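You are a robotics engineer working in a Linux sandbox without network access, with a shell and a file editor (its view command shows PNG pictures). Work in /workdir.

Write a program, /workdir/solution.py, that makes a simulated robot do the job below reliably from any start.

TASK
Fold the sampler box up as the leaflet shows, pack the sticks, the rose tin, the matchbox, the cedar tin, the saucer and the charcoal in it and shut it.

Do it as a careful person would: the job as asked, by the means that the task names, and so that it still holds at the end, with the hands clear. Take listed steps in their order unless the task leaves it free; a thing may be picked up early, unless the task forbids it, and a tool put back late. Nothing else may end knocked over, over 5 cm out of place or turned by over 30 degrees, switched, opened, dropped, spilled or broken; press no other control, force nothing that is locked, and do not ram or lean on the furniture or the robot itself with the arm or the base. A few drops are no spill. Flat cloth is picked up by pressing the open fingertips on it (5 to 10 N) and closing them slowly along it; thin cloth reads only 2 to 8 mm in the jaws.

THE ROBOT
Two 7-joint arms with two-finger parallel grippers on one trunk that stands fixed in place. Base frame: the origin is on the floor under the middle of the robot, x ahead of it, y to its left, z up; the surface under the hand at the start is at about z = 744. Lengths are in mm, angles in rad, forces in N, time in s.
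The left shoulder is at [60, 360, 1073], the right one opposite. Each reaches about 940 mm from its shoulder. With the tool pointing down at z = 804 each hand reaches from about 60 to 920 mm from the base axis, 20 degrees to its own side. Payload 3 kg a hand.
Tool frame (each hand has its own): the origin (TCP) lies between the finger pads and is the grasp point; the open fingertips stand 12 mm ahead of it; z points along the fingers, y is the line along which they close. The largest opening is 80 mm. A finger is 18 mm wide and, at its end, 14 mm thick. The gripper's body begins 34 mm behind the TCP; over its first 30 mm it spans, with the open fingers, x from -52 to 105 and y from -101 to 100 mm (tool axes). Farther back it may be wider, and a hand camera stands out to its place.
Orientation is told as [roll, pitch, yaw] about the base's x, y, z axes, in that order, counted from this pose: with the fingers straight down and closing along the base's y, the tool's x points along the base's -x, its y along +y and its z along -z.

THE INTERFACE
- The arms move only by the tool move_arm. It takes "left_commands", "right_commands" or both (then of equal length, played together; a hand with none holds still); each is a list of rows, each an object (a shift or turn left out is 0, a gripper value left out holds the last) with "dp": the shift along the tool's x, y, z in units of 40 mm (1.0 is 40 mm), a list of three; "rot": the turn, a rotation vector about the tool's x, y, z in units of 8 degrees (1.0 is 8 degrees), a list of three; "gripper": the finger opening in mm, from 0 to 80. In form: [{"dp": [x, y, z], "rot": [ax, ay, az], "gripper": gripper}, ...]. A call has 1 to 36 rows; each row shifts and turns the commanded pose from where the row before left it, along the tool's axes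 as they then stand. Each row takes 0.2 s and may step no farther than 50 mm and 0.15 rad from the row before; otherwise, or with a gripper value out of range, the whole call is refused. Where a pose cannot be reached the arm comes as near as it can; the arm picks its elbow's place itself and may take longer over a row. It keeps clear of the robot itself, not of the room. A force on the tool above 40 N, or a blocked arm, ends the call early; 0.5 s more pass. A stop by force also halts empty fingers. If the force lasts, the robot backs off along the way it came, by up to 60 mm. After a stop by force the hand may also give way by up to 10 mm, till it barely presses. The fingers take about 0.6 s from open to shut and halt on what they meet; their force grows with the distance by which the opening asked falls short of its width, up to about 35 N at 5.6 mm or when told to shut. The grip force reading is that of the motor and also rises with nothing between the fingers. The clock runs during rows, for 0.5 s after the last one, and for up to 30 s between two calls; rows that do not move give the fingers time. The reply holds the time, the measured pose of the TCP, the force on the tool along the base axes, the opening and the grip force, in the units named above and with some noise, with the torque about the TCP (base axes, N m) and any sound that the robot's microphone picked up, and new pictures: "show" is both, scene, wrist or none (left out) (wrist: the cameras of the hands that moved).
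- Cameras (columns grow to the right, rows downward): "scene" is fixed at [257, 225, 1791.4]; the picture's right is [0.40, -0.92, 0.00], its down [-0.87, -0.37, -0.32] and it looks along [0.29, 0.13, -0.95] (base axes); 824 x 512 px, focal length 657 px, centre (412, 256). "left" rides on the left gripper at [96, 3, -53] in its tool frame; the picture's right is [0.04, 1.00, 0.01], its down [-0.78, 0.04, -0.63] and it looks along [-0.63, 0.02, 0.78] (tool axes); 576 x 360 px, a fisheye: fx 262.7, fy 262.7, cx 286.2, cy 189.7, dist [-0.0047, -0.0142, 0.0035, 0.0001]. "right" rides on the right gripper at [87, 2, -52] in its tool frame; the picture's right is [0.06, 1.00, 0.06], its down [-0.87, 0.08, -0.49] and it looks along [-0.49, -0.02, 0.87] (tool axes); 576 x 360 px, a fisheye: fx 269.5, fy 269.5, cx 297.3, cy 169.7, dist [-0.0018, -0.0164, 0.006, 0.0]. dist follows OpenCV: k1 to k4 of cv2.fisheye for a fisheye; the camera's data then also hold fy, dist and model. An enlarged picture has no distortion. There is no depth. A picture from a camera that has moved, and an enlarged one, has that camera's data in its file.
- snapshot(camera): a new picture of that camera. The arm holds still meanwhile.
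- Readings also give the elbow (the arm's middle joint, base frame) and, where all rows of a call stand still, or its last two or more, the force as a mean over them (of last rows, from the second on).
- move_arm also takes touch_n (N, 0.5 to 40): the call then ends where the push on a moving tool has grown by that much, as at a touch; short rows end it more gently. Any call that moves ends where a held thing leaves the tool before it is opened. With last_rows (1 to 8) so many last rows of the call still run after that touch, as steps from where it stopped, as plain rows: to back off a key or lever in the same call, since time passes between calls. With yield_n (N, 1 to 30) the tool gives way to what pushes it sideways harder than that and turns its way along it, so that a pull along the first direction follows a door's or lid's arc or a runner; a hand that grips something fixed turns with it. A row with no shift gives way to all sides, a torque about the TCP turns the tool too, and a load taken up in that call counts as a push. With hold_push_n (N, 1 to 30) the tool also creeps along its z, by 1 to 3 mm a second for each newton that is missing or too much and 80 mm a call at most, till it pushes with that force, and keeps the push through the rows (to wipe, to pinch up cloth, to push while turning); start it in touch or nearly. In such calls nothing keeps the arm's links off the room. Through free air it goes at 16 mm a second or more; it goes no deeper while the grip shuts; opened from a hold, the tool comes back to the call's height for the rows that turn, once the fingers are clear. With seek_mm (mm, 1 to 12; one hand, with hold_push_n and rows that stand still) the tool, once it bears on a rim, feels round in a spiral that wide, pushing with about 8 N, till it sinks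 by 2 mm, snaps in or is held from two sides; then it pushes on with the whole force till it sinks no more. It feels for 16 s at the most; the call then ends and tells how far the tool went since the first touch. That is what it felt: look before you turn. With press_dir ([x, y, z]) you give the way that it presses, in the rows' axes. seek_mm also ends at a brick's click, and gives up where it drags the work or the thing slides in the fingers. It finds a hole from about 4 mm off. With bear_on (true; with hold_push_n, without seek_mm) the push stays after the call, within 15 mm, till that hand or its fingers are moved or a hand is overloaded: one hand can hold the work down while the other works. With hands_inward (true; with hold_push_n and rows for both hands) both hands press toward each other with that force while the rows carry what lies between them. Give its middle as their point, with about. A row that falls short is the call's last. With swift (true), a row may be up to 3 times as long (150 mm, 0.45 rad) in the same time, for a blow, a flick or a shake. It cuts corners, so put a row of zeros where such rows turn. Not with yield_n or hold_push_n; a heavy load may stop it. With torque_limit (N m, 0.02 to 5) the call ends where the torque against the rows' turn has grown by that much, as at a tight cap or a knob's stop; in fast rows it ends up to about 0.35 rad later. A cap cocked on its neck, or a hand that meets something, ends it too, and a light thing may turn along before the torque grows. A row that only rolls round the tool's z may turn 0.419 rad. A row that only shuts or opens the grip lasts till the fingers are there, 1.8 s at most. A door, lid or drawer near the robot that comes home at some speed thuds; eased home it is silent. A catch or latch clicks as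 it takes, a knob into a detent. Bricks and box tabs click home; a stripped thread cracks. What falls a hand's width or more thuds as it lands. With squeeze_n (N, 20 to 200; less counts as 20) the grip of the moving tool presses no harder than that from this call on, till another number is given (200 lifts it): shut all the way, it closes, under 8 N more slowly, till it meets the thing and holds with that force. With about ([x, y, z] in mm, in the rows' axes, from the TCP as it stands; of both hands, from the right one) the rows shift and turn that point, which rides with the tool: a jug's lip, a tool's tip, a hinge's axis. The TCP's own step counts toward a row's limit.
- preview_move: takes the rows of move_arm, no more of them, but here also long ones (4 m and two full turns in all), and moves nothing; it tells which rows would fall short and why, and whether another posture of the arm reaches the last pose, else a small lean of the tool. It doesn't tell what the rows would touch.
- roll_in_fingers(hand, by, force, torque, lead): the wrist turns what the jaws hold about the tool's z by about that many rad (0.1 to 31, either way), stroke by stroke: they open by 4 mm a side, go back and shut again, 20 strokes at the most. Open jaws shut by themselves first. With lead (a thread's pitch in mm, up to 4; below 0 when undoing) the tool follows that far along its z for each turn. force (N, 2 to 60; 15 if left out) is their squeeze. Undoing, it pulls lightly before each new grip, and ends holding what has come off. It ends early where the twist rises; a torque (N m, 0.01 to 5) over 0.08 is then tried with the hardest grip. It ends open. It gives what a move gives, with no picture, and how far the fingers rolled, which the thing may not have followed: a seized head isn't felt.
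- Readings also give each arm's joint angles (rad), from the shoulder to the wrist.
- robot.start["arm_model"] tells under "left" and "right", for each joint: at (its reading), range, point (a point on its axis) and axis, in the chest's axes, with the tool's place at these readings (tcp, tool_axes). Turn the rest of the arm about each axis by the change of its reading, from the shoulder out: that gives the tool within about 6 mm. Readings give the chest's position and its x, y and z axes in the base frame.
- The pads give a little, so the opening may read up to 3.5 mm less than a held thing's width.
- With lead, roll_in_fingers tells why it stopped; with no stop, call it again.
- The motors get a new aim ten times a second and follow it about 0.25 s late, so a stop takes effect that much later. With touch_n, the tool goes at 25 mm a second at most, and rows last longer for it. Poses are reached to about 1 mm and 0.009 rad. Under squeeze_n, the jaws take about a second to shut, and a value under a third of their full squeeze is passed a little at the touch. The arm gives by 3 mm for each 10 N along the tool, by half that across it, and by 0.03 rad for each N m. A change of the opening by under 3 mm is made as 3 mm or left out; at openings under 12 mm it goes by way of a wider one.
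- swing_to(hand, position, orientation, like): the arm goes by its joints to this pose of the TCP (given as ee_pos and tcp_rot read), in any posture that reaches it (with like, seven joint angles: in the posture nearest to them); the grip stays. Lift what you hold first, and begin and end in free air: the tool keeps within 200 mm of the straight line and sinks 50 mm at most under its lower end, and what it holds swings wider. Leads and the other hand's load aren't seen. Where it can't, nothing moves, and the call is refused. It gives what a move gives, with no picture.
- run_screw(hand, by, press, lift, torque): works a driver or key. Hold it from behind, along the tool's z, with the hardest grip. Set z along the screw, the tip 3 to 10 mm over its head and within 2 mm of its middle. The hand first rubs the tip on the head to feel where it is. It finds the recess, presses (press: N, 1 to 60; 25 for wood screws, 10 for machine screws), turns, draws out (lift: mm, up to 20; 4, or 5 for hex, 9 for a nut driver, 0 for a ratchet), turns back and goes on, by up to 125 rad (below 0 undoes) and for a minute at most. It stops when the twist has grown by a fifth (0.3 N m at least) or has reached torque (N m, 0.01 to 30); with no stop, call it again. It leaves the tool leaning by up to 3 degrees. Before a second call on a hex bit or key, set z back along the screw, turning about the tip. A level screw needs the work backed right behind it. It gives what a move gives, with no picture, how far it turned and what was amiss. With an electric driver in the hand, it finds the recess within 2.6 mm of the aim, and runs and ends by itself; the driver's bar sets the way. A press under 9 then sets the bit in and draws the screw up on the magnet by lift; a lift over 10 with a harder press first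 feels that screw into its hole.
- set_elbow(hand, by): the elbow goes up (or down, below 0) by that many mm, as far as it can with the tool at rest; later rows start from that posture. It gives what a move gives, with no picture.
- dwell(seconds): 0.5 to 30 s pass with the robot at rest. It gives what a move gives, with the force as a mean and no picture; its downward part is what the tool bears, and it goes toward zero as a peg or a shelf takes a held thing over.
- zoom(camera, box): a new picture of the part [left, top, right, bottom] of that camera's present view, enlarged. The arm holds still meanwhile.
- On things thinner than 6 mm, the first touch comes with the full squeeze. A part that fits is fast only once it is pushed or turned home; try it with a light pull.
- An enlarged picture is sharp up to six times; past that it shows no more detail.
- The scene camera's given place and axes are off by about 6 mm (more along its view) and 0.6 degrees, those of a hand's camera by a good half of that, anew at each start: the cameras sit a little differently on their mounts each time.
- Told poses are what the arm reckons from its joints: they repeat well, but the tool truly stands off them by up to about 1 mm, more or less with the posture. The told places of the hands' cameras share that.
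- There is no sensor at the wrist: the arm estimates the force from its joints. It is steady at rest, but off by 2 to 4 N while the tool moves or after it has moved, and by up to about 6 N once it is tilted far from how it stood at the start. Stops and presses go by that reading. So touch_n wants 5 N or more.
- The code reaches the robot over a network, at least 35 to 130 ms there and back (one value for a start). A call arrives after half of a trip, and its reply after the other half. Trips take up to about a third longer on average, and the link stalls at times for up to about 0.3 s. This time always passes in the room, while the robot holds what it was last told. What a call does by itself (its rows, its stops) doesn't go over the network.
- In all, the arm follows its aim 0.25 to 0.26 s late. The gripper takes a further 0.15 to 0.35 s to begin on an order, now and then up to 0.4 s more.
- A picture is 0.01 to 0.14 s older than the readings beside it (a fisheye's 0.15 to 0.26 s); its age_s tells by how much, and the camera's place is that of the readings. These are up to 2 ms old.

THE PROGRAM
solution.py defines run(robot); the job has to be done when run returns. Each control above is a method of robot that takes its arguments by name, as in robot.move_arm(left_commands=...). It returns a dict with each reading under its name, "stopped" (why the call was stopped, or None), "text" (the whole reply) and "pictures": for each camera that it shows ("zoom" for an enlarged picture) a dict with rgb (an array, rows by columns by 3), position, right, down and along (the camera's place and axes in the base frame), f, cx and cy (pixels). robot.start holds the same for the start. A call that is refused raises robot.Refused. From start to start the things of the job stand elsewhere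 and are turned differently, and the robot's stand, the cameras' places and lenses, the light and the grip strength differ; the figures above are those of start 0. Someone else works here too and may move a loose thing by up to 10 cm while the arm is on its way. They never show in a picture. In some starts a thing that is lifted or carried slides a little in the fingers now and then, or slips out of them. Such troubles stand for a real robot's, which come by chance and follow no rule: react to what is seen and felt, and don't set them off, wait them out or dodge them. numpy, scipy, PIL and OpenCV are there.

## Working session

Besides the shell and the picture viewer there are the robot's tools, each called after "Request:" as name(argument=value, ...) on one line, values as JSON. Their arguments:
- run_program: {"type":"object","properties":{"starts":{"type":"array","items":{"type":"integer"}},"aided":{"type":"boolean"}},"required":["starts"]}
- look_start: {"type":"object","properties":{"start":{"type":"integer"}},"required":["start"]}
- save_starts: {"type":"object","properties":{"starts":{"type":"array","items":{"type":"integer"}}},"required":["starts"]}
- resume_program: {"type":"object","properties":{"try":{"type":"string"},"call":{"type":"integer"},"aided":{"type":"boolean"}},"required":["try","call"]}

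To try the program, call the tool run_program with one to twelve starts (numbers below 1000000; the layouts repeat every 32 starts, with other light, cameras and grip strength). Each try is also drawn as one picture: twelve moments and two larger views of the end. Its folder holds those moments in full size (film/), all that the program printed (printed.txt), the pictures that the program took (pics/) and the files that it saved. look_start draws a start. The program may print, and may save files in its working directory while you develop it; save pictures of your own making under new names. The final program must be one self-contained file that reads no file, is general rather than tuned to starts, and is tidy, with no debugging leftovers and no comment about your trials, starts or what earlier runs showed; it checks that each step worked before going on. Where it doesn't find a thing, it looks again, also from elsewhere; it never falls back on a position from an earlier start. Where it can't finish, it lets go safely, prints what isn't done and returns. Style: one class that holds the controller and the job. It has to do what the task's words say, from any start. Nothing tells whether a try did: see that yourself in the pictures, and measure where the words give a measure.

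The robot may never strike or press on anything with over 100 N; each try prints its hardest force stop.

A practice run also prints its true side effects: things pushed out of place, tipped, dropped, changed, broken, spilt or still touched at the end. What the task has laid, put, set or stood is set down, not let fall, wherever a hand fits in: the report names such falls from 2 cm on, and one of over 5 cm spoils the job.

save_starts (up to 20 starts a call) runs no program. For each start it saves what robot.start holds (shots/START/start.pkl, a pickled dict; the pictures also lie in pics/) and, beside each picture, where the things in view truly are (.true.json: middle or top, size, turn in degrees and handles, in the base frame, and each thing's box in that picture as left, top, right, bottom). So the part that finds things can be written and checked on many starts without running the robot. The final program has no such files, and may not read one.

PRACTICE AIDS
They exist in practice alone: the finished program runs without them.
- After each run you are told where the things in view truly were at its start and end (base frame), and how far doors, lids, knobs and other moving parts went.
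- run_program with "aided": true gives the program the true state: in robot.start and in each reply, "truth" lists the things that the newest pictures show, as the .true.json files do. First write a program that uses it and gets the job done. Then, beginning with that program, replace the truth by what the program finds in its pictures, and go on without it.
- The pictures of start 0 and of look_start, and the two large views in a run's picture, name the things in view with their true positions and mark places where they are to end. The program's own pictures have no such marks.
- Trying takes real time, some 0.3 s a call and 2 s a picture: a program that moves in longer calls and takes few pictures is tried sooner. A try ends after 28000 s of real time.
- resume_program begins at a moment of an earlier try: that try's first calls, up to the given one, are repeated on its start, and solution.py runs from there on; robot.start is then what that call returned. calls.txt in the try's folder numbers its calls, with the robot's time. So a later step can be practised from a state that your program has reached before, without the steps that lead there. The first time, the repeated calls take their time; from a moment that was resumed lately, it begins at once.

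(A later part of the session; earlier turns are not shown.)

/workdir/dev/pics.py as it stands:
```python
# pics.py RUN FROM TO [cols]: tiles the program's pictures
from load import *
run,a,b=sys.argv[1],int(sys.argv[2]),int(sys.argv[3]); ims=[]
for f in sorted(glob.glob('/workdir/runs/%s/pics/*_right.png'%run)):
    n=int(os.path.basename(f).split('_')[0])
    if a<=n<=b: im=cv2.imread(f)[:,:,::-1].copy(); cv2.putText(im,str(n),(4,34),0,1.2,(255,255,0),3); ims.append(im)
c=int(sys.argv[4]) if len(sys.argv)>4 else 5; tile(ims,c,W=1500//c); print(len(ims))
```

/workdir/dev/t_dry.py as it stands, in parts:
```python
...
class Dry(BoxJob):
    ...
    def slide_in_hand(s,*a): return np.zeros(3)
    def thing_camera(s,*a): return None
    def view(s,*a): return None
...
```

Request:
resume_program(try="129_start563", call=459, aided=true)

```text
start 563: the program ran to its end; ended at 867 s after 80 calls; force stops 2, the hardest at 40 N; side effects: saucer was let fall 3 cm into its place; charcoal was let fall 5 cm into its place; picture: runs/135_start563/film.png
truly, at the start (base frame, mm): sampler box middle [532.0, -71.0, 739.0], turned -15.0 degrees; sticks middle [502.0, -562.0, 748.0], turned -30.0 degrees; sampler box inside top [532.0, -69.0, 741.0], turned -15.0 degrees; rose tin middle [621.0, -539.0, 749.0], turned 9.0 degrees; matchbox middle [434.0, -312.0, 746.0], turned 71.0 degrees; cedar tin middle [674.0, -407.0, 749.0], turned 176.0 degrees; saucer middle [564.0, -415.0, 746.0], turned -179.0 degrees; charcoal middle [598.0, -336.0, 748.0], turned -97.0 degrees; box leaflet middle [798.0, -91.0, 870.0], turned -97.0 degrees; sampler box right back ear middle [668.0, 7.0, 739.0], turned to 0.0 degrees (shut 90.0, open 0.0); sampler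 box right side middle [639.0, -100.0, 739.0], turned to 0.0 degrees (shut 90.0, open 0.0); sampler box back wall middle [561.0, 37.0, 739.0], turned to -0.0 degrees (shut 90.0, open 0.0); sampler box right lid wing middle [687.0, 115.0, 739.0], turned to 0.0 degrees (shut 90.0, open 0.0); sampler box lid middle [589.0, 139.0, 739.0], turned to 0.0 degrees (shut 90.0, open 0.0); sampler box left back ear middle [454.0, 66.0, 739.0], turned to 0.0 degrees (shut 90.0, open 0.0); sampler box right front ear middle [609.0, -208.0, 739.0], turned to -0.0 degrees (shut 90.0, open 0.0)
truly, at the end (base frame, mm): sampler box middle [474.0, -120.0, 739.0], turned -6.0 degrees; sampler box inside top [474.0, -118.0, 741.0], turned -6.0 degrees; saucer middle [568.0, -417.0, 746.0], turned -177.0 degrees; sampler box wall top middle [466.0, -203.0, 788.0], turned to 88.2 degrees (shut 90.0, open 0.0); sampler box front wall middle [466.0, -206.0, 764.0], turned to 89.4 degrees (shut 90.0, open 0.0); sampler box inner wall middle [466.0, -199.0, 764.0], turned to 91.0 degrees (shut 90.0, open 0.0); sampler box left front ear middle [409.0, -198.0, 764.0], turned to 89.6 degrees (shut 90.0, open 0.0); sampler box lid flap middle [467.0, -195.0, 762.0], turned to 85.0 degrees (shut 90.0, open 0.0); sampler box lid middle [475.0, -113.0, 785.0], turned to 94.7 degrees (shut 90.0, open 0.0); sampler box left lid wing middle [394.0, -108.0, 766.0], turned to 93.3 degrees (shut 90.0, open 0.0); sampler box left side middle [388.0, -112.0, 764.0], turned to 89.6 degrees (shut 90.0, open 0.0); sampler box right side middle [560.0, -128.0, 764.0], turned to 89.6 degrees (shut 90.0, open 0.0); yellow leaf bowl middle [597.0, 433.0, 753.0], turned -80.0 degrees; sampler box left back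 ear middle [423.0, -31.0, 764.0], turned to 89.5 degrees (shut 90.0, open 0.0); sampler box back wall middle [482.0, -33.0, 764.0], turned to 87.6 degrees (shut 90.0, open 0.0); blue pond dish middle [648.0, 599.0, 752.0], turned -95.0 degrees
truly, parts that move: sampler box right back ear turns from 90 (shut) to 0 (open) degrees: 0 at the start, 0 to 90.5 on the way, 89.4 at the end; sampler box right side turns from 90 (shut) to 0 (open) degrees: 0 at the start, 0 to 89.6 on the way, 89.6 at the end; sampler box back wall turns from 90 (shut) to 0 (open) degrees: -0 at the start, -0 to 90.5 on the way, 87.6 at the end; sampler box right lid wing turns from 90 (shut) to 0 (open) degrees: 0 at the start, 0 to 172 on the way, 93.6 at the end; sampler box lid turns from 90 (shut) to 0 (open) degrees: 0 at the start, 0 to 94.7 on the way, 94.7 at the end; sampler box left back ear turns from 90 (shut) to 0 (open) degrees: 0 at the start, 0 to 90.5 on the way, 89.5 at the end; sampler box right front ear turns from 90 (shut) to 0 (open) degrees: -0 at the start, -0 to 90 on the way, 89.6 at the end; sampler box inner wall turns from 90 (shut) to 0 (open) degrees: 90.6 at the start, 90.2 to 91.6 on the way, 91 at the end
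pack the charcoal sync
```

```bash
cd /workdir; ls runs/129_start563 | head; cut -c1-170 runs/135_start563/log.txt | head -45; cd dev; python3 pics.py 129_start563 425 447 3 2>&1 | tail -3
```

```text
calls.txt
film
film.png
pics
printed.txt
solution.py
== pack_charcoal MARK 486 0s
!! SETBACK sync []
  L #489 setback  err[0.0 0.0 -0.4] y-0.1 FW=90 WT=90(88) IW=90 lid=1(4) flap=52? NS=90 NFE=90? NBE=91 NWg=94? FS=90 FFE=90 FBE=91 FWg=94
    m #491 withdraw:3 r[35 -34 114] F[-2 -0 -2] w31.9 c572
    m #492 withdraw:3 l[-130 658 258] F[2 1 0] w79.7 c571
    m #493 travel l[-20 230 270] F[2 1 2] w79.7 [-1.1 1.0 1.8 2.3 -1.0 1.3 -0.4] [250 536 1272]
    m #494 withdraw:3 r[35 -34 258] F[-1 -1 0] w31.9 c191
    m #495 travel r[-20 -110 270] F[-2 1 2] w31.9 [-1.9 0.6 2.2 2.6 -0.5 1.0 -0.7] [84 -497 1368]
    m #496 review:6 l[-20 230 270] F[3 -0 3] w79.7 r[-20 -110 270] F[-2 2 2] w79.7 c267
  L #498 review:7 0.79 mv[-1 -0 -0] err[0.6 0.2 -0.4] y0.2 lid=5 flap=53 NWg=84(94)
    m #499 travel l[-132 659 238] F[2 1 2] w79.7 [-2.3 1.1 1.9 2.6 -1.1 1.4 0.3] [-73 609 1237]
    m #500 travel r[96 -128 158] F[-1 -1 1] w79.7 [-0.9 0.3 1.1 2.3 -0.5 0.7 0.6] [203 -423 1360]
    m #501 look_down:2 r[96 -128 158] F[-2 0 0] w79.7 c623
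    m #503 travel r[96 -128 158] F[-0 -0 1] w79.7 [-1.1 0.5 1.3 2.3 -0.7 0.8 -0.6] [214 -480 1335]
    m #504 look_down:2 r[96 -128 158] F[-0 -0 1] w79.7 c644
    m #506 travel r[95 -128 158] F[-1 -0 -1] w79.7 [-1.1 0.6 1.3 2.3 -0.8 0.8 -2.0] [216 -487 1331]
    m #507 look_down:2 r[95 -128 158] F[-1 -0 -1] w79.7 c646
  F #508 charcoal 22s cha[0.7 -2.4 0.1]y0 [35 -30 3] [52 34 20] None
    m #509 travel r[35 -30 148] F[-3 0 1] w79.7 [-1.0 0.7 1.4 2.3 -1.0 0.9 -1.1] [256 -497 1296]
    m #510 reach_for:25 r[35 -30 97] F[-2 2 1] w63.8 c582
  A #511 r cha[-1.5 -1.1 0.1]y2 mv3
    m #512 take:4 r[37 -32 62] F[-2 1 0] w40.8 c590
    m #513 take:5 r[37 -32 8] F[-3 0 0] w40.8 c602
    m #514 take:7 r[37 -32 8] F[-3 0 0] w33.1 c602
    m #516 take:11 r[37 -32 42] F[-3 0 -0] w33.1 c593
    m #518 carry:19 r[37 -32 69] F[-2 2 -1] w33.1 c589
  H #519 [-0.0 0.0 0.0] cha[0.6 -1.0 0.4]y-0 w33.1
    m #520 carry:21 r[36 -34 69] F[-1 -0 1] w33.1 c590
  H #521 [-0.0 0.0 0.0] cha[0.7 -0.9 -0.6]y0 w33.1
    m #522 set_down:3 r[36 -34 36] F[-2 2 0] w33.1 c597
    m #523 set_down:4 r[36 -34 10] F[-4 1 -1] w33.1 c602
    m #524 set_down:6 r[36 -34 11] F[-4 1 -1] w33.1 c602
    m #525 set_down:7 r[36 -34 8] F[-3 -0 2] w33.1 c603
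    m #526 set_down:8 r[36 -34 8] F[-3 -0 2] w37.0 c603
    m #527 set_down:9 r[36 -34 32] F[-2 0 -0] w37.0 c598
    m #528 set_down:10 r[36 -34 103] F[-1 1 1] w37.0 c584
  L #529 pack:11 0.74 mv[1 -1 0] err[-0.3 1.3 -0.4] y-0.2
  P #530 [-0.2 1.4] sti[-1.5 2.5 0.1]y0 ros[-1.9 3.0 0.1] mat[-1.2 3.2 0.1]y-0 ced[-1.7 0.7 0.1] sau[165.7 -294.8 -2.9] cha[-1.1 -1.3 0.1]y1
== shut_lid MARK 531 75s
    m #532 withdraw:3 r[34 -33 148] F[-0 1 1] w37.0 c580
    m #533 travel r[-25 -78 152] F[-2 0 1] w37.0 [-1.5 0.3 1.7 2.7 1.2 0.6 -2.4] [149 -444 1376]
    m #534 bring_lid_over:5 r[-26 -78 97] F[-2 1 3] w60.0 c675
    m #535 travel l[15 358 149] F[0 3 1] w79.7 [-1.4 1.0 1.4 2.4 -0.9 0.8 0.6] [190 621 1221]
    m #536 bring_lid_over:7 l[15 358 149] F[0 3 1] w14.4 c409
  L #538 bring_lid_over:8 0.81 mv[-1 1 -0] err[0.9 0.1 -0.4] y0.2 NFE=90 NWg=93?
6
```

View /workdir/out/a.png

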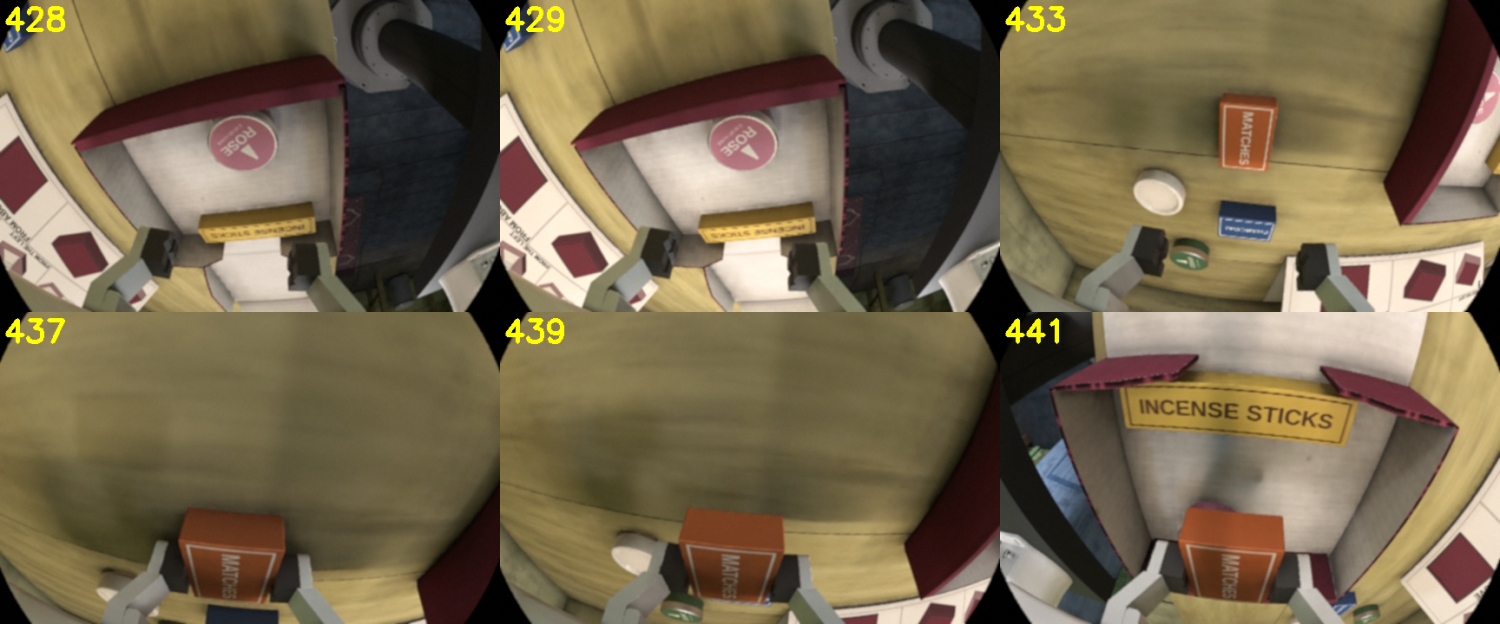

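```bash
cd /workdir/dev; python3 pics.py 129_start563 478 540 4 2>&1 | tail -3
```

```text
15
```

View /workdir/out/a.png

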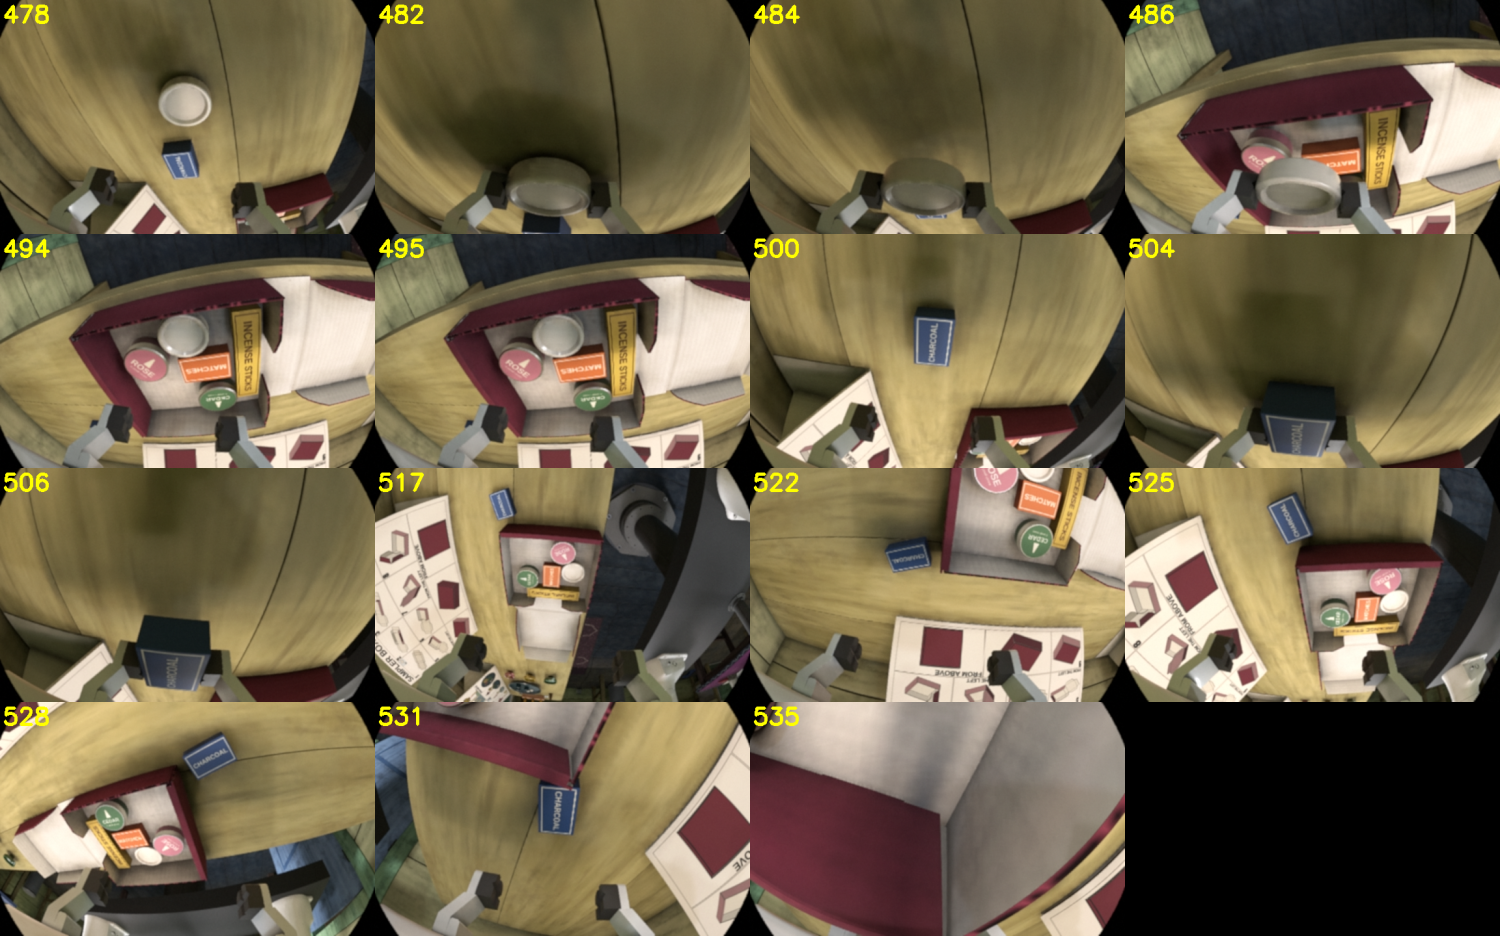

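```bash
cd /workdir && dev/build final && sed -i "s/def thing_camera(s,\*a): return None/def thing_camera(s,h): p,R=s.measured(h); return dict(position=p+R@vec(90,0,-52))/" dev/t_dry.py && cd dev && OMP_NUM_THREADS=1 timeout 570 python3 t_dry.py $(seq 0 31) | cut -c1-150
```

```text
0 640s ro,sa,95.,55.,145,95,145,120,95/-24,120.,Lst,Lst,ro,Lma,Lma,Lce,sa,Lch near wing:SINKl-2  the flap:jumpl-7  the flap:SINKl-57
1 572s ch,95..........,st,ro,ma,ce,ce,sa,ch cedar tin:limr-4
2 579s ce,95...,120,95..,200..,st,ro,ma,ce,sa,ch,ch  far side:elbow-1
3 608s 95,145,95,145.,95..,200..,st,ro,ma,ce,ce,sa,sa,ch,ch near side:platr-6  far side:jumpr-2 ront wall:SINKr-3
4 618s sa,ch,95..........,st,ro,ro,ma,ce,ce,sa,ch
5 598s ce,95..........,st,ro,ro,ma,ma,ce,sa,ch  rose tin:limr-7
6 532s 95,120,95........,st,ro,ma,ce,sa,ch
7 621s st,sa,ch,95.......,120..,st,ro,ma,ma,ce,sa,ch  far side:elbow-1
8 576s ro,ce,95...,75......,st,ro,ma,ce,sa,ch
9 554s ma,95,120,95.....,145..,st,ro,ma,ce,sa,ch
10 563s 95,120,95.....,145..,st,ro,ma,ma,ce,sa,sa,ch ront wall:SINKr-23
11 626s st,ce,95..........,st,ro,ro,ma,ce,sa,sa,ch  rose tin:limr-1
12 573s ro,95..........,st,ro,ma,ce,sa,ch,ch near side:clear-2
13 533s 95...,120,95..,200..,st,ro,ma,ce,sa,ch
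14 575s ch,95..........,st,ro,ma,ce,ce,sa,ch  far side:elbow-1
15 574s sa,ch,95.......,145..,st,ro,ma,ce,sa,ch
16 578s ch,75.......,120..,st,ro,ma,ma,ce,sa,ch back ears:liml-6
17 554s st,95.......,170..,st,ro,ma,ce,sa,ch  far side:elbow-1
18 556s ma,95...,170,95,170,120,200..,st,ro,ma,ce,sa,ch near wing:SINKl-8
19 557s ma,95,120,95........,st,ro,ma,ce,sa,ch
20 574s ma,ce,95.......,120..,st,ro,ma,ce,sa,ch ear space:elbow-1 near wing:selfl-2
21 553s 95..........,st,ro,ma,ce,sa,ch,ch  far side:elbow-1
22 635s Lch,95...,145,95,145,120,170..,Lst,Lro,ro,Lma,Lma,Lce,Lsa,Lch,Lch :wall-10 ear space:SINKl-19 near side:SINKl-22 near wing:clear-8 near wing:S
23 581s ma,95.......,200..,st,ro,ma,ce,ce,sa,ch  far side:elbow-2
24 595s ma,sa,95.......,120..,st,ro,ma,ce,sa,ch,ch ear space:elbow-1 near side:leafr-5
25 534s 95,120,95.,170,95,145,120,200..,st,ro,ma,ce,sa,ch ront ears:elbow-1
26 598s ce,ch,95,145,95,120,170,95,145,120,200..,st,st,ro,ma,ce,sa,ch he sticks:limr-0
27 552s ro,95..........,st,ro,ma,ce,sa,ch
28 554s sa,95.......,170..,st,ro,ma,ce,sa,ch back ears:clear-12
29 573s ma,95..........,st,ro,ma,ma,ce,sa,ch ront ears:elbow-1
30 556s 95.......,145..,st,ro,ma,ma,ce,sa,ch  far side:elbow-1 ront ears:elbow-1 near wing:selfl-3
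31 553s 95.......,120..,st,ro,ma,ce,ce,sa,ch
```

```bash
cd /workdir && dev/build final && cp solution.py /tmp/solution_136.py && rm -rf /tmp/src_136 && cp -r src /tmp/src_136 && grep -nE "truth|pickle|open\(|imwrite|TODO|debug" solution.py | grep -v in_open; python3 -m pyflakes solution.py 2>&1 | head; wc -l solution.py
```

```text
python3.13: No module named pyflakes
2267 solution.py
```

Request:
run_program(starts=[587,595,579,581,583,584,586,592,596,598,600,601])

```text
start 587: the program ran to its end; ended at 772 s after 516 calls; force stops 0; side effects: none; picture: runs/136_start587/film.png
truly, at the start (base frame, mm): sampler box middle [621.0, -12.0, 734.0], turned -3.0 degrees; sticks middle [783.0, -223.0, 742.0], turned -158.0 degrees; sampler box inside top [621.0, -11.0, 735.0], turned -3.0 degrees; rose tin middle [922.0, -255.0, 743.0], turned 74.0 degrees; matchbox middle [822.0, -276.0, 740.0], turned -173.0 degrees; cedar tin middle [622.0, -259.0, 743.0], turned -8.0 degrees; saucer middle [890.0, -363.0, 740.0], turned 156.0 degrees; charcoal middle [698.0, -417.0, 742.0], turned 179.0 degrees; sampler box left side middle [510.0, -7.0, 734.0], turned to 0.0 degrees (shut 90.0, open 0.0); sampler box left back ear middle [516.0, 104.0, 734.0], turned to 0.0 degrees (shut 90.0, open 0.0); sampler box back wall middle [627.0, 99.0, 734.0], turned to -0.0 degrees (shut 90.0, open 0.0); sampler box left front ear middle [505.0, -119.0, 734.0], turned to -0.0 degrees (shut 90.0, open 0.0); sampler box left lid wing middle [531.0, 213.0, 734.0], turned to 0.0 degrees (shut 90.0, open 0.0); sampler box front wall middle [616.0, -124.0, 734.0], turned to -0.0 degrees (shut 90.0, open 0.0); sampler box lid middle [632.0, 205.0, 734.0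], turned to 0.0 degrees (shut 90.0, open 0.0); sampler box wall top middle [615.0, -151.0, 734.0], turned to -0.0 degrees (shut 90.0, open 0.0)
truly, at the end (base frame, mm): sampler box wall top middle [558.0, -104.0, 783.0], turned to 88.5 degrees (shut 90.0, open 0.0); sampler box left front ear middle [501.0, -106.0, 758.0], turned to 89.6 degrees (shut 90.0, open 0.0); yellow leaf bowl middle [600.0, 541.0, 747.0], turned -72.0 degrees; sampler box front wall middle [558.0, -107.0, 758.0], turned to 89.4 degrees (shut 90.0, open 0.0); sampler box inner wall middle [558.0, -100.0, 759.0], turned to 90.7 degrees (shut 90.0, open 0.0); sampler box left side middle [467.0, -25.0, 758.0], turned to 89.6 degrees (shut 90.0, open 0.0); sampler box left lid wing middle [473.0, -20.0, 760.0], turned to 92.8 degrees (shut 90.0, open 0.0); sampler box lid middle [553.0, -13.0, 779.0], turned to 94.7 degrees (shut 90.0, open 0.0); pink leaf bowl middle [685.0, 546.0, 747.0], turned -122.0 degrees; sampler box right side middle [640.0, -16.0, 758.0], turned to 89.6 degrees (shut 90.0, open 0.0); sampler box left back ear middle [491.0, 60.0, 758.0], turned to 89.6 degrees (shut 90.0, open 0.0); sampler box back wall middle [549.0, 67.0, 758.0], turned to 87.6 degrees (shut 90.0, open 0.0)
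truly, parts that move: sampler box left side turns from 90 (shut) to 0 (open) degrees: 0 at the start, 0 to 134.4 on the way, 89.6 at the end; sampler box left back ear turns from 90 (shut) to 0 (open) degrees: 0 at the start, -0.4 to 90.7 on the way, 89.6 at the end; sampler box back wall turns from 90 (shut) to 0 (open) degrees: -0 at the start, -2.4 to 90.5 on the way, 87.6 at the end; sampler box left front ear turns from 90 (shut) to 0 (open) degrees: -0 at the start, -0.4 to 108.7 on the way, 89.6 at the end; sampler box left lid wing turns from 90 (shut) to 0 (open) degrees: 0 at the start, 0 to 172 on the way, 92.8 at the end; sampler box front wall turns from 90 (shut) to 0 (open) degrees: -0 at the start, -0 to 90.9 on the way, 89.4 at the end; sampler box lid turns from 90 (shut) to 0 (open) degrees: 0 at the start, -1.4 to 94.7 on the way, 94.7 at the end; sampler box wall top turns from 90 (shut) to 0 (open) degrees: -0 at the start, -0 to 98.8 on the way, 88.5 at the end

start 595: the program ran to its end; ended at 749 s after 491 calls; force stops 0; side effects: none; picture: runs/136_start595/film.png
truly, at the start (base frame, mm): sampler box middle [532.0, -71.0, 739.0], turned -15.0 degrees; sticks middle [502.0, -562.0, 748.0], turned -30.0 degrees; sampler box inside top [532.0, -69.0, 741.0], turned -15.0 degrees; rose tin middle [621.0, -539.0, 749.0], turned 9.0 degrees; matchbox middle [434.0, -312.0, 746.0], turned 71.0 degrees; cedar tin middle [674.0, -407.0, 749.0], turned 176.0 degrees; saucer middle [564.0, -415.0, 746.0], turned -179.0 degrees; charcoal middle [598.0, -336.0, 748.0], turned -97.0 degrees; box leaflet middle [798.0, -91.0, 870.0], turned -97.0 degrees; sampler box back wall middle [561.0, 37.0, 739.0], turned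 to -0.0 degrees (shut 90.0, open 0.0); sampler box right side middle [639.0, -100.0, 739.0], turned to 0.0 degrees (shut 90.0, open 0.0); sampler box right back ear middle [668.0, 7.0, 739.0], turned to 0.0 degrees (shut 90.0, open 0.0); sampler box left side middle [424.0, -41.0, 739.0], turned to 0.0 degrees (shut 90.0, open 0.0); sampler box front wall middle [502.0, -178.0, 739.0], turned to -0.0 degrees (shut 90.0, open 0.0); sampler box left back ear middle [454.0, 66.0, 739.0], turned to 0.0 degrees (shut 90.0, open 0.0); sampler box right front ear middle [609.0, -208.0, 739.0], turned to -0.0 degrees (shut 90.0, open 0.0)
truly, at the end (base frame, mm): sampler box middle [468.0, -115.0, 739.0], turned -6.0 degrees; sampler box inside top [468.0, -113.0, 741.0], turned -6.0 degrees; sampler box wall top middle [459.0, -198.0, 788.0], turned to 87.7 degrees (shut 90.0, open 0.0); sampler box front wall middle [459.0, -201.0, 764.0], turned to 89.4 degrees (shut 90.0, open 0.0); sampler box inner wall middle [459.0, -194.0, 764.0], turned to 91.5 degrees (shut 90.0, open 0.0); sampler box lid flap middle [460.0, -190.0, 761.0], turned to 85.0 degrees (shut 90.0, open 0.0); sampler box left front ear middle [402.0, -192.0, 764.0], turned to 89.6 degrees (shut 90.0, open 0.0); sampler box lid middle [469.0, -108.0, 785.0], turned to 94.7 degrees (shut 90.0, open 0.0); sampler box left lid wing middle [388.0, -102.0, 766.0], turned to 93.1 degrees (shut 90.0, open 0.0); sampler box left side middle [382.0, -106.0, 764.0], turned to 89.6 degrees (shut 90.0, open 0.0); sampler box right side middle [554.0, -124.0, 764.0], turned to 89.6 degrees (shut 90.0, open 0.0); sampler box back wall middle [477.0, -28.0, 764.0], turned to 87.6 degrees (shut 90.0, open 0.0);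 sampler box left back ear middle [418.0, -26.0, 764.0], turned to 89.6 degrees (shut 90.0, open 0.0); pink leaf bowl middle [682.0, 426.0, 753.0], turned -130.0 degrees; box leaflet middle [798.0, -91.0, 870.0], turned -97.0 degrees
truly, parts that move: sampler box back wall turns from 90 (shut) to 0 (open) degrees: -0 at the start, -2.5 to 90.5 on the way, 87.6 at the end; sampler box right side turns from 90 (shut) to 0 (open) degrees: 0 at the start, 0 to 134.2 on the way, 89.6 at the end; sampler box right back ear turns from 90 (shut) to 0 (open) degrees: 0 at the start, -0.1 to 90.2 on the way, 89.6 at the end; sampler box left side turns from 90 (shut) to 0 (open) degrees: 0 at the start, 0 to 131.6 on the way, 89.6 at the end; sampler box front wall turns from 90 (shut) to 0 (open) degrees: -0 at the start, -0.1 to 90.7 on the way, 89.4 at the end; sampler box left back ear turns from 90 (shut) to 0 (open) degrees: 0 at the start, 0 to 90.2 on the way, 89.6 at the end; sampler box right front ear turns from 90 (shut) to 0 (open) degrees: -0 at the start, -0.1 to 93.8 on the way, 89.6 at the end; sampler box left lid wing turns from 90 (shut) to 0 (open) degrees: 0 at the start, 0 to 172 on the way, 93.1 at the end
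raise the far side: the blank slid in the fingers

start 579: the program ran to its end; ended at 790 s after 508 calls; force stops 0; side effects: none; picture: runs/136_start579/film.png
truly, at the start (base frame, mm): sampler box middle [411.0, 17.0, 733.0], turned -2.0 degrees; sticks middle [441.0, -325.0, 741.0], turned -124.0 degrees; sampler box inside top [411.0, 19.0, 734.0], turned -2.0 degrees; rose tin middle [621.0, -443.0, 742.0], turned -10.0 degrees; matchbox middle [635.0, -351.0, 739.0], turned 47.0 degrees; cedar tin middle [318.0, -318.0, 742.0], turned 91.0 degrees; saucer middle [295.0, -252.0, 740.0], turned 175.0 degrees; charcoal middle [549.0, -322.0, 741.0], turned -64.0 degrees; box leaflet middle [688.0, -54.0, 864.0], turned -98.0 degrees; sampler box right side middle [522.0, 13.0, 733.0], turned to 0.0 degrees (shut 90.0, open 0.0); sampler box right back ear middle [526.0, 123.0, 733.0], turned to 0.0 degrees (shut 90.0, open 0.0); sampler box right front ear middle [518.0, -100.0, 733.0], turned to -0.0 degrees (shut 90.0, open 0.0); sampler box inner wall middle [405.0, -150.0, 733.0], turned to -0.0 degrees (shut 90.0, open 0.0); sampler box right lid wing middle [520.0, 233.0, 733.0], turned to 0.0 degrees (shut 90.0, open 0.0); sampler box back wall middle [415.0, 128.0, 733.0], turned to -0.0 degrees (shut 90.0, open 0.0); sampler box wall top middle [406.0, -122.0, 733.0], turned to -0.0 degrees (shut 90.0, open 0.0)
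truly, at the end (base frame, mm): sampler box inside top [435.0, -63.0, 734.0], turned -8.0 degrees; green leaf bowl middle [426.0, 500.0, 746.0], turned -118.0 degrees; sampler box wall top middle [423.0, -147.0, 782.0], turned to 87.5 degrees (shut 90.0, open 0.0); sampler box front wall middle [422.0, -150.0, 758.0], turned to 89.4 degrees (shut 90.0, open 0.0); sampler box inner wall middle [423.0, -143.0, 758.0], turned to 91.7 degrees (shut 90.0, open 0.0); yellow leaf bowl middle [518.0, 487.0, 746.0], turned -83.0 degrees; sampler box lid flap middle [424.0, -139.0, 755.0], turned to 85.0 degrees (shut 90.0, open 0.0); sampler box left front ear middle [366.0, -139.0, 758.0], turned to 89.6 degrees (shut 90.0, open 0.0); sampler box lid middle [436.0, -58.0, 779.0], turned to 94.7 degrees (shut 90.0, open 0.0); blue pond dish middle [578.0, 650.0, 746.0], turned -98.0 degrees; sampler box right side middle [521.0, -77.0, 758.0], turned to 89.6 degrees (shut 90.0, open 0.0); pink leaf bowl middle [602.0, 475.0, 746.0], turned -133.0 degrees; sampler box left lid wing middle [356.0, -48.0, 760.0], turned to 93.8 degrees (shut 90.0, open 0.0); sampler box left side middle [349.0, -52.0, 758.0], turned to 89.6 degrees (shut 90.0, open 0.0); box leaflet middle [688.0, -54.0, 864.0], turned -98.0 degrees; sampler box back wall middle [448.0, 22.0, 758.0], turned to 87.6 degrees (shut 90.0, open 0.0)
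truly, parts that move: sampler box right side turns from 90 (shut) to 0 (open) degrees: 0 at the start, 0 to 134.3 on the way, 89.6 at the end; sampler box right back ear turns from 90 (shut) to 0 (open) degrees: 0 at the start, -0.1 to 90.4 on the way, 89.5 at the end; sampler box right front ear turns from 90 (shut) to 0 (open) degrees: -0 at the start, -0 to 94.7 on the way, 89.6 at the end; sampler box inner wall turns from 90 (shut) to 0 (open) degrees: -0 at the start, -0 to 108.5 on the way, 91.7 at the end; sampler box right lid wing turns from 90 (shut) to 0 (open) degrees: 0 at the start, 0 to 172 on the way, 94.2 at the end; sampler box back wall turns from 90 (shut) to 0 (open) degrees: -0 at the start, -2.5 to 90.5 on the way, 87.6 at the end; sampler box wall top turns from 90 (shut) to 0 (open) degrees: -0 at the start, -0 to 98.6 on the way, 87.5 at the end; sampler box lid turns from 90 (shut) to 0 (open) degrees: 0 at the start, -3.4 to 94.7 on the way, 94.7 at the end

start 581: the program ran to its end; ended at 725 s after 500 calls; force stops 0; side effects: none; picture: runs/136_start581/film.png
truly, at the start (base frame, mm): sampler box middle [628.0, -4.0, 745.0], turned 7.0 degrees; sticks middle [615.0, -410.0, 753.0], turned 106.0 degrees; sampler box inside top [628.0, -2.0, 746.0], turned 7.0 degrees; rose tin middle [890.0, -255.0, 754.0], turned 114.0 degrees; matchbox middle [860.0, -369.0, 751.0], turned 131.0 degrees; cedar tin middle [698.0, -233.0, 754.0], turned 121.0 degrees; saucer middle [589.0, -306.0, 752.0], turned 10.0 degrees; charcoal middle [679.0, -399.0, 753.0], turned -5.0 degrees; sampler box left back ear middle [505.0, 93.0, 745.0], turned to 0.0 degrees (shut 90.0, open 0.0); sampler box left side middle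 [518.0, -17.0, 745.0], turned to 0.0 degrees (shut 90.0, open 0.0); sampler box left lid wing middle [502.0, 203.0, 745.0], turned to 0.0 degrees (shut 90.0, open 0.0); sampler box back wall middle [615.0, 107.0, 745.0], turned to -0.0 degrees (shut 90.0, open 0.0); sampler box left front ear middle [531.0, -129.0, 745.0], turned to -0.0 degrees (shut 90.0, open 0.0); sampler box lid middle [602.0, 212.0, 745.0], turned to 0.0 degrees (shut 90.0, open 0.0); sampler box front wall middle [641.0, -114.0, 745.0], turned to -0.0 degrees (shut 90.0, open 0.0); sampler box wall top middle [645.0, -142.0, 745.0], turned to -0.0 degrees (shut 90.0, open 0.0)
truly, at the end (base frame, mm): sampler box middle [576.0, -26.0, 745.0], turned 7.0 degrees; sampler box left front ear middle [529.0, -116.0, 770.0], turned to 89.6 degrees (shut 90.0, open 0.0); sampler box wall top middle [586.0, -109.0, 794.0], turned to 87.1 degrees (shut 90.0, open 0.0); sampler box front wall middle [587.0, -112.0, 770.0], turned to 89.4 degrees (shut 90.0, open 0.0); sampler box inner wall middle [586.0, -105.0, 770.0], turned to 92.1 degrees (shut 90.0, open 0.0); sampler box left side middle [490.0, -37.0, 770.0], turned to 89.6 degrees (shut 90.0, open 0.0); sampler box left lid wing middle [495.0, -31.0, 771.0], turned to 93.6 degrees (shut 90.0, open 0.0); sampler box lid middle [575.0, -19.0, 791.0], turned to 94.7 degrees (shut 90.0, open 0.0); sampler box left back ear middle [506.0, 50.0, 770.0], turned to 89.6 degrees (shut 90.0, open 0.0); sampler box right side middle [662.0, -15.0, 770.0], turned to 89.6 degrees (shut 90.0, open 0.0); sampler box back wall middle [565.0, 61.0, 770.0], turned to 87.6 degrees (shut 90.0, open 0.0)
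truly, parts that move: sampler box left back ear turns from 90 (shut) to 0 (open) degrees: 0 at the start, 0 to 91.1 on the way, 89.6 at the end; sampler box left side turns from 90 (shut) to 0 (open) degrees: 0 at the start, 0 to 133.9 on the way, 89.6 at the end; sampler box left lid wing turns from 90 (shut) to 0 (open) degrees: 0 at the start, 0 to 172 on the way, 93.6 at the end; sampler box back wall turns from 90 (shut) to 0 (open) degrees: -0 at the start, -2.4 to 90.5 on the way, 87.6 at the end; sampler box left front ear turns from 90 (shut) to 0 (open) degrees: -0 at the start, -0 to 107.7 on the way, 89.6 at the end; sampler box lid turns from 90 (shut) to 0 (open) degrees: 0 at the start, 0 to 94.7 on the way, 94.7 at the end; sampler box front wall turns from 90 (shut) to 0 (open) degrees: -0 at the start, -0.1 to 90.7 on the way, 89.4 at the end; sampler box wall top turns from 90 (shut) to 0 (open) degrees: -0 at the start, -0 to 98.5 on the way, 87.1 at the end

start 583: the program ran to its end; ended at 823 s after 547 calls; force stops 0; side effects: none; picture: runs/136_start583/film.png
truly, at the start (base frame, mm): sampler box middle [612.0, 166.0, 746.0], turned 9.0 degrees; sticks middle [548.0, -98.0, 754.0], turned 85.0 degrees; sampler box inside top [612.0, 168.0, 747.0], turned 9.0 degrees; rose tin middle [783.0, -182.0, 755.0], turned 83.0 degrees; matchbox middle [911.0, -209.0, 752.0], turned 67.0 degrees; cedar tin middle [681.0, -279.0, 755.0], turned -88.0 degrees; saucer middle [640.0, -82.0, 753.0], turned -61.0 degrees; charcoal middle [711.0, -87.0, 754.0], turned 95.0 degrees; sampler box left side middle [503.0, 148.0, 746.0], turned to 0.0 degrees (shut 90.0, open 0.0); sampler box left back ear middle [485.0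, 258.0, 746.0], turned to 0.0 degrees (shut 90.0, open 0.0); sampler box back wall middle [595.0, 276.0, 746.0], turned to -0.0 degrees (shut 90.0, open 0.0); sampler box left front ear middle [521.0, 37.0, 746.0], turned to -0.0 degrees (shut 90.0, open 0.0); sampler box left lid wing middle [478.0, 368.0, 746.0], turned to 0.0 degrees (shut 90.0, open 0.0); sampler box front wall middle [630.0, 56.0, 746.0], turned to -0.0 degrees (shut 90.0, open 0.0); sampler box lid middle [578.0, 381.0, 746.0], turned to 0.0 degrees (shut 90.0, open 0.0); sampler box wall top middle [634.0, 29.0, 746.0], turned to -0.0 degrees (shut 90.0, open 0.0)
truly, at the end (base frame, mm): green leaf bowl middle [446.0, 649.0, 759.0], turned -145.0 degrees; yellow leaf bowl middle [579.0, 690.0, 759.0], turned -33.0 degrees; sampler box left front ear middle [559.0, 8.0, 771.0], turned to 89.6 degrees (shut 90.0, open 0.0); sampler box wall top middle [616.0, 16.0, 795.0], turned to 88.6 degrees (shut 90.0, open 0.0); pink leaf bowl middle [652.0, 735.0, 759.0], turned -153.0 degrees; sampler box front wall middle [616.0, 12.0, 770.0], turned to 89.4 degrees (shut 90.0, open 0.0); sampler box inner wall middle [615.0, 19.0, 771.0], turned to 90.6 degrees (shut 90.0, open 0.0); blue pond dish middle [577.0, 839.0, 759.0], turned -81.0 degrees; sampler box left side middle [518.0, 86.0, 770.0], turned to 89.6 degrees (shut 90.0, open 0.0); sampler box left lid wing middle [523.0, 92.0, 772.0], turned to 93.0 degrees (shut 90.0, open 0.0)
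truly, parts that move: sampler box left side turns from 90 (shut) to 0 (open) degrees: 0 at the start, 0 to 132.6 on the way, 89.6 at the end; sampler box left back ear turns from 90 (shut) to 0 (open) degrees: 0 at the start, 0 to 91.6 on the way, 89.5 at the end; sampler box back wall turns from 90 (shut) to 0 (open) degrees: -0 at the start, -2.4 to 90.5 on the way, 87.6 at the end; sampler box left front ear turns from 90 (shut) to 0 (open) degrees: -0 at the start, -0 to 108.6 on the way, 89.6 at the end; sampler box left lid wing turns from 90 (shut) to 0 (open) degrees: 0 at the start, 0 to 172 on the way, 93 at the end; sampler box front wall turns from 90 (shut) to 0 (open) degrees: -0 at the start, -0 to 90.7 on the way, 89.4 at the end; sampler box lid turns from 90 (shut) to 0 (open) degrees: 0 at the start, 0 to 94.7 on the way, 94.7 at the end; sampler box wall top turns from 90 (shut) to 0 (open) degrees: -0 at the start, -0 to 98.8 on the way, 88.6 at the end
clear space: something slipped out of the fingers

start 584: the program ran to its end; ended at 775 s after 502 calls; force stops 1, the hardest at 40 N; side effects: none; picture: runs/136_start584/film.png
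truly, at the start (base frame, mm): sampler box middle [533.0, 7.0, 740.0], turned 16.0 degrees; sticks middle [522.0, -416.0, 748.0], turned 84.0 degrees; sampler box inside top [533.0, 9.0, 741.0], turned 16.0 degrees; rose tin middle [646.0, -214.0, 749.0], turned -161.0 degrees; matchbox middle [627.0, -309.0, 746.0], turned -39.0 degrees; cedar tin middle [568.0, -229.0, 749.0], turned -52.0 degrees; saucer middle [816.0, -260.0, 747.0], turned -5.0 degrees; charcoal middle [829.0, -384.0, 748.0], turned 150.0 degrees; sampler box back wall middle [503.0, 114.0, 740.0], turned to -0.0 degrees (shut 90.0, open 0.0); sampler box left back ear middle [396.0, 83.0, 740.0], turned to 0.0 degrees (shut 90.0, open 0.0); sampler box left side middle [427.0, -24.0, 740.0], turned to 0.0 degrees (shut 90.0, open 0.0); sampler box right back ear middle [609.0, 144.0, 740.0], turned to 0.0 degrees (shut 90.0, open 0.0); sampler box lid middle [473.0, 216.0, 740.0], turned to 0.0 degrees (shut 90.0, open 0.0); sampler box right side middle [640.0, 38.0, 740.0], turned to 0.0 degrees (shut 90.0, open 0.0); sampler box left lid wing middle [375.0, 191.0, 740.0], turned to 0.0 degrees (shut 90.0, open 0.0); sampler box front wall middle [564.0, -100.0, 740.0], turned to -0.0 degrees (shut 90.0, open 0.0)
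truly, at the end (base frame, mm): sampler box middle [511.0, -26.0, 740.0], turned 3.0 degrees; sampler box inside top [511.0, -24.0, 741.0], turned 3.0 degrees; green leaf bowl middle [462.0, 538.0, 753.0], turned -107.0 degrees; sampler box wall top middle [515.0, -109.0, 789.0], turned to 88.3 degrees (shut 90.0, open 0.0); yellow leaf bowl middle [555.0, 543.0, 753.0], turned -72.0 degrees; sampler box left front ear middle [458.0, -112.0, 765.0], turned to 89.6 degrees (shut 90.0, open 0.0); sampler box front wall middle [515.0, -113.0, 765.0], turned to 89.4 degrees (shut 90.0, open 0.0); sampler box inner wall middle [515.0, -105.0, 765.0], turned to 90.9 degrees (shut 90.0, open 0.0); sampler box lid flap middle [515.0, -101.0, 762.0], turned to 85.0 degrees (shut 90.0, open 0.0); pink leaf bowl middle [640.0, 549.0, 753.0], turned -122.0 degrees; sampler box left side middle [425.0, -30.0, 765.0], turned to 89.6 degrees (shut 90.0, open 0.0); sampler box lid middle [511.0, -19.0, 786.0], turned to 94.7 degrees (shut 90.0, open 0.0); sampler box left lid wing middle [430.0, -25.0, 767.0], turned to 92.9 degrees (shut 90.0, open 0.0); sampler box right side middle [598.0, -22.0, 765.0], turned to 89.6 degrees (shut 90.0, open 0.0); sampler box left back ear middle [448.0, 55.0, 765.0], turned to 89.6 degrees (shut 90.0, open 0.0); sampler box back wall middle [507.0, 62.0, 765.0], turned to 87.6 degrees (shut 90.0, open 0.0)
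truly, parts that move: sampler box back wall turns from 90 (shut) to 0 (open) degrees: -0 at the start, -2.6 to 90.5 on the way, 87.6 at the end; sampler box left back ear turns from 90 (shut) to 0 (open) degrees: 0 at the start, 0 to 91.8 on the way, 89.6 at the end; sampler box left side turns from 90 (shut) to 0 (open) degrees: 0 at the start, 0 to 133.3 on the way, 89.6 at the end; sampler box right back ear turns from 90 (shut) to 0 (open) degrees: 0 at the start, -0.1 to 90.4 on the way, 89.6 at the end; sampler box lid turns from 90 (shut) to 0 (open) degrees: 0 at the start, -3.4 to 94.7 on the way, 94.7 at the end; sampler box right side turns from 90 (shut) to 0 (open) degrees: 0 at the start, 0 to 134.3 on the way, 89.6 at the end; sampler box left lid wing turns from 90 (shut) to 0 (open) degrees: 0 at the start, 0 to 172 on the way, 92.9 at the end; sampler box front wall turns from 90 (shut) to 0 (open) degrees: -0 at the start, -0 to 91.2 on the way, 89.4 at the end
raise the near side: stopped in row 6 (left hand): the force on the tool passed its limit at 40 N (the readings are from after the stop); the commanded pose is now the measured one

start 586: the program ran to its end; ended at 750 s after 470 calls; force stops 0; side effects: none; picture: runs/136_start586/film.png
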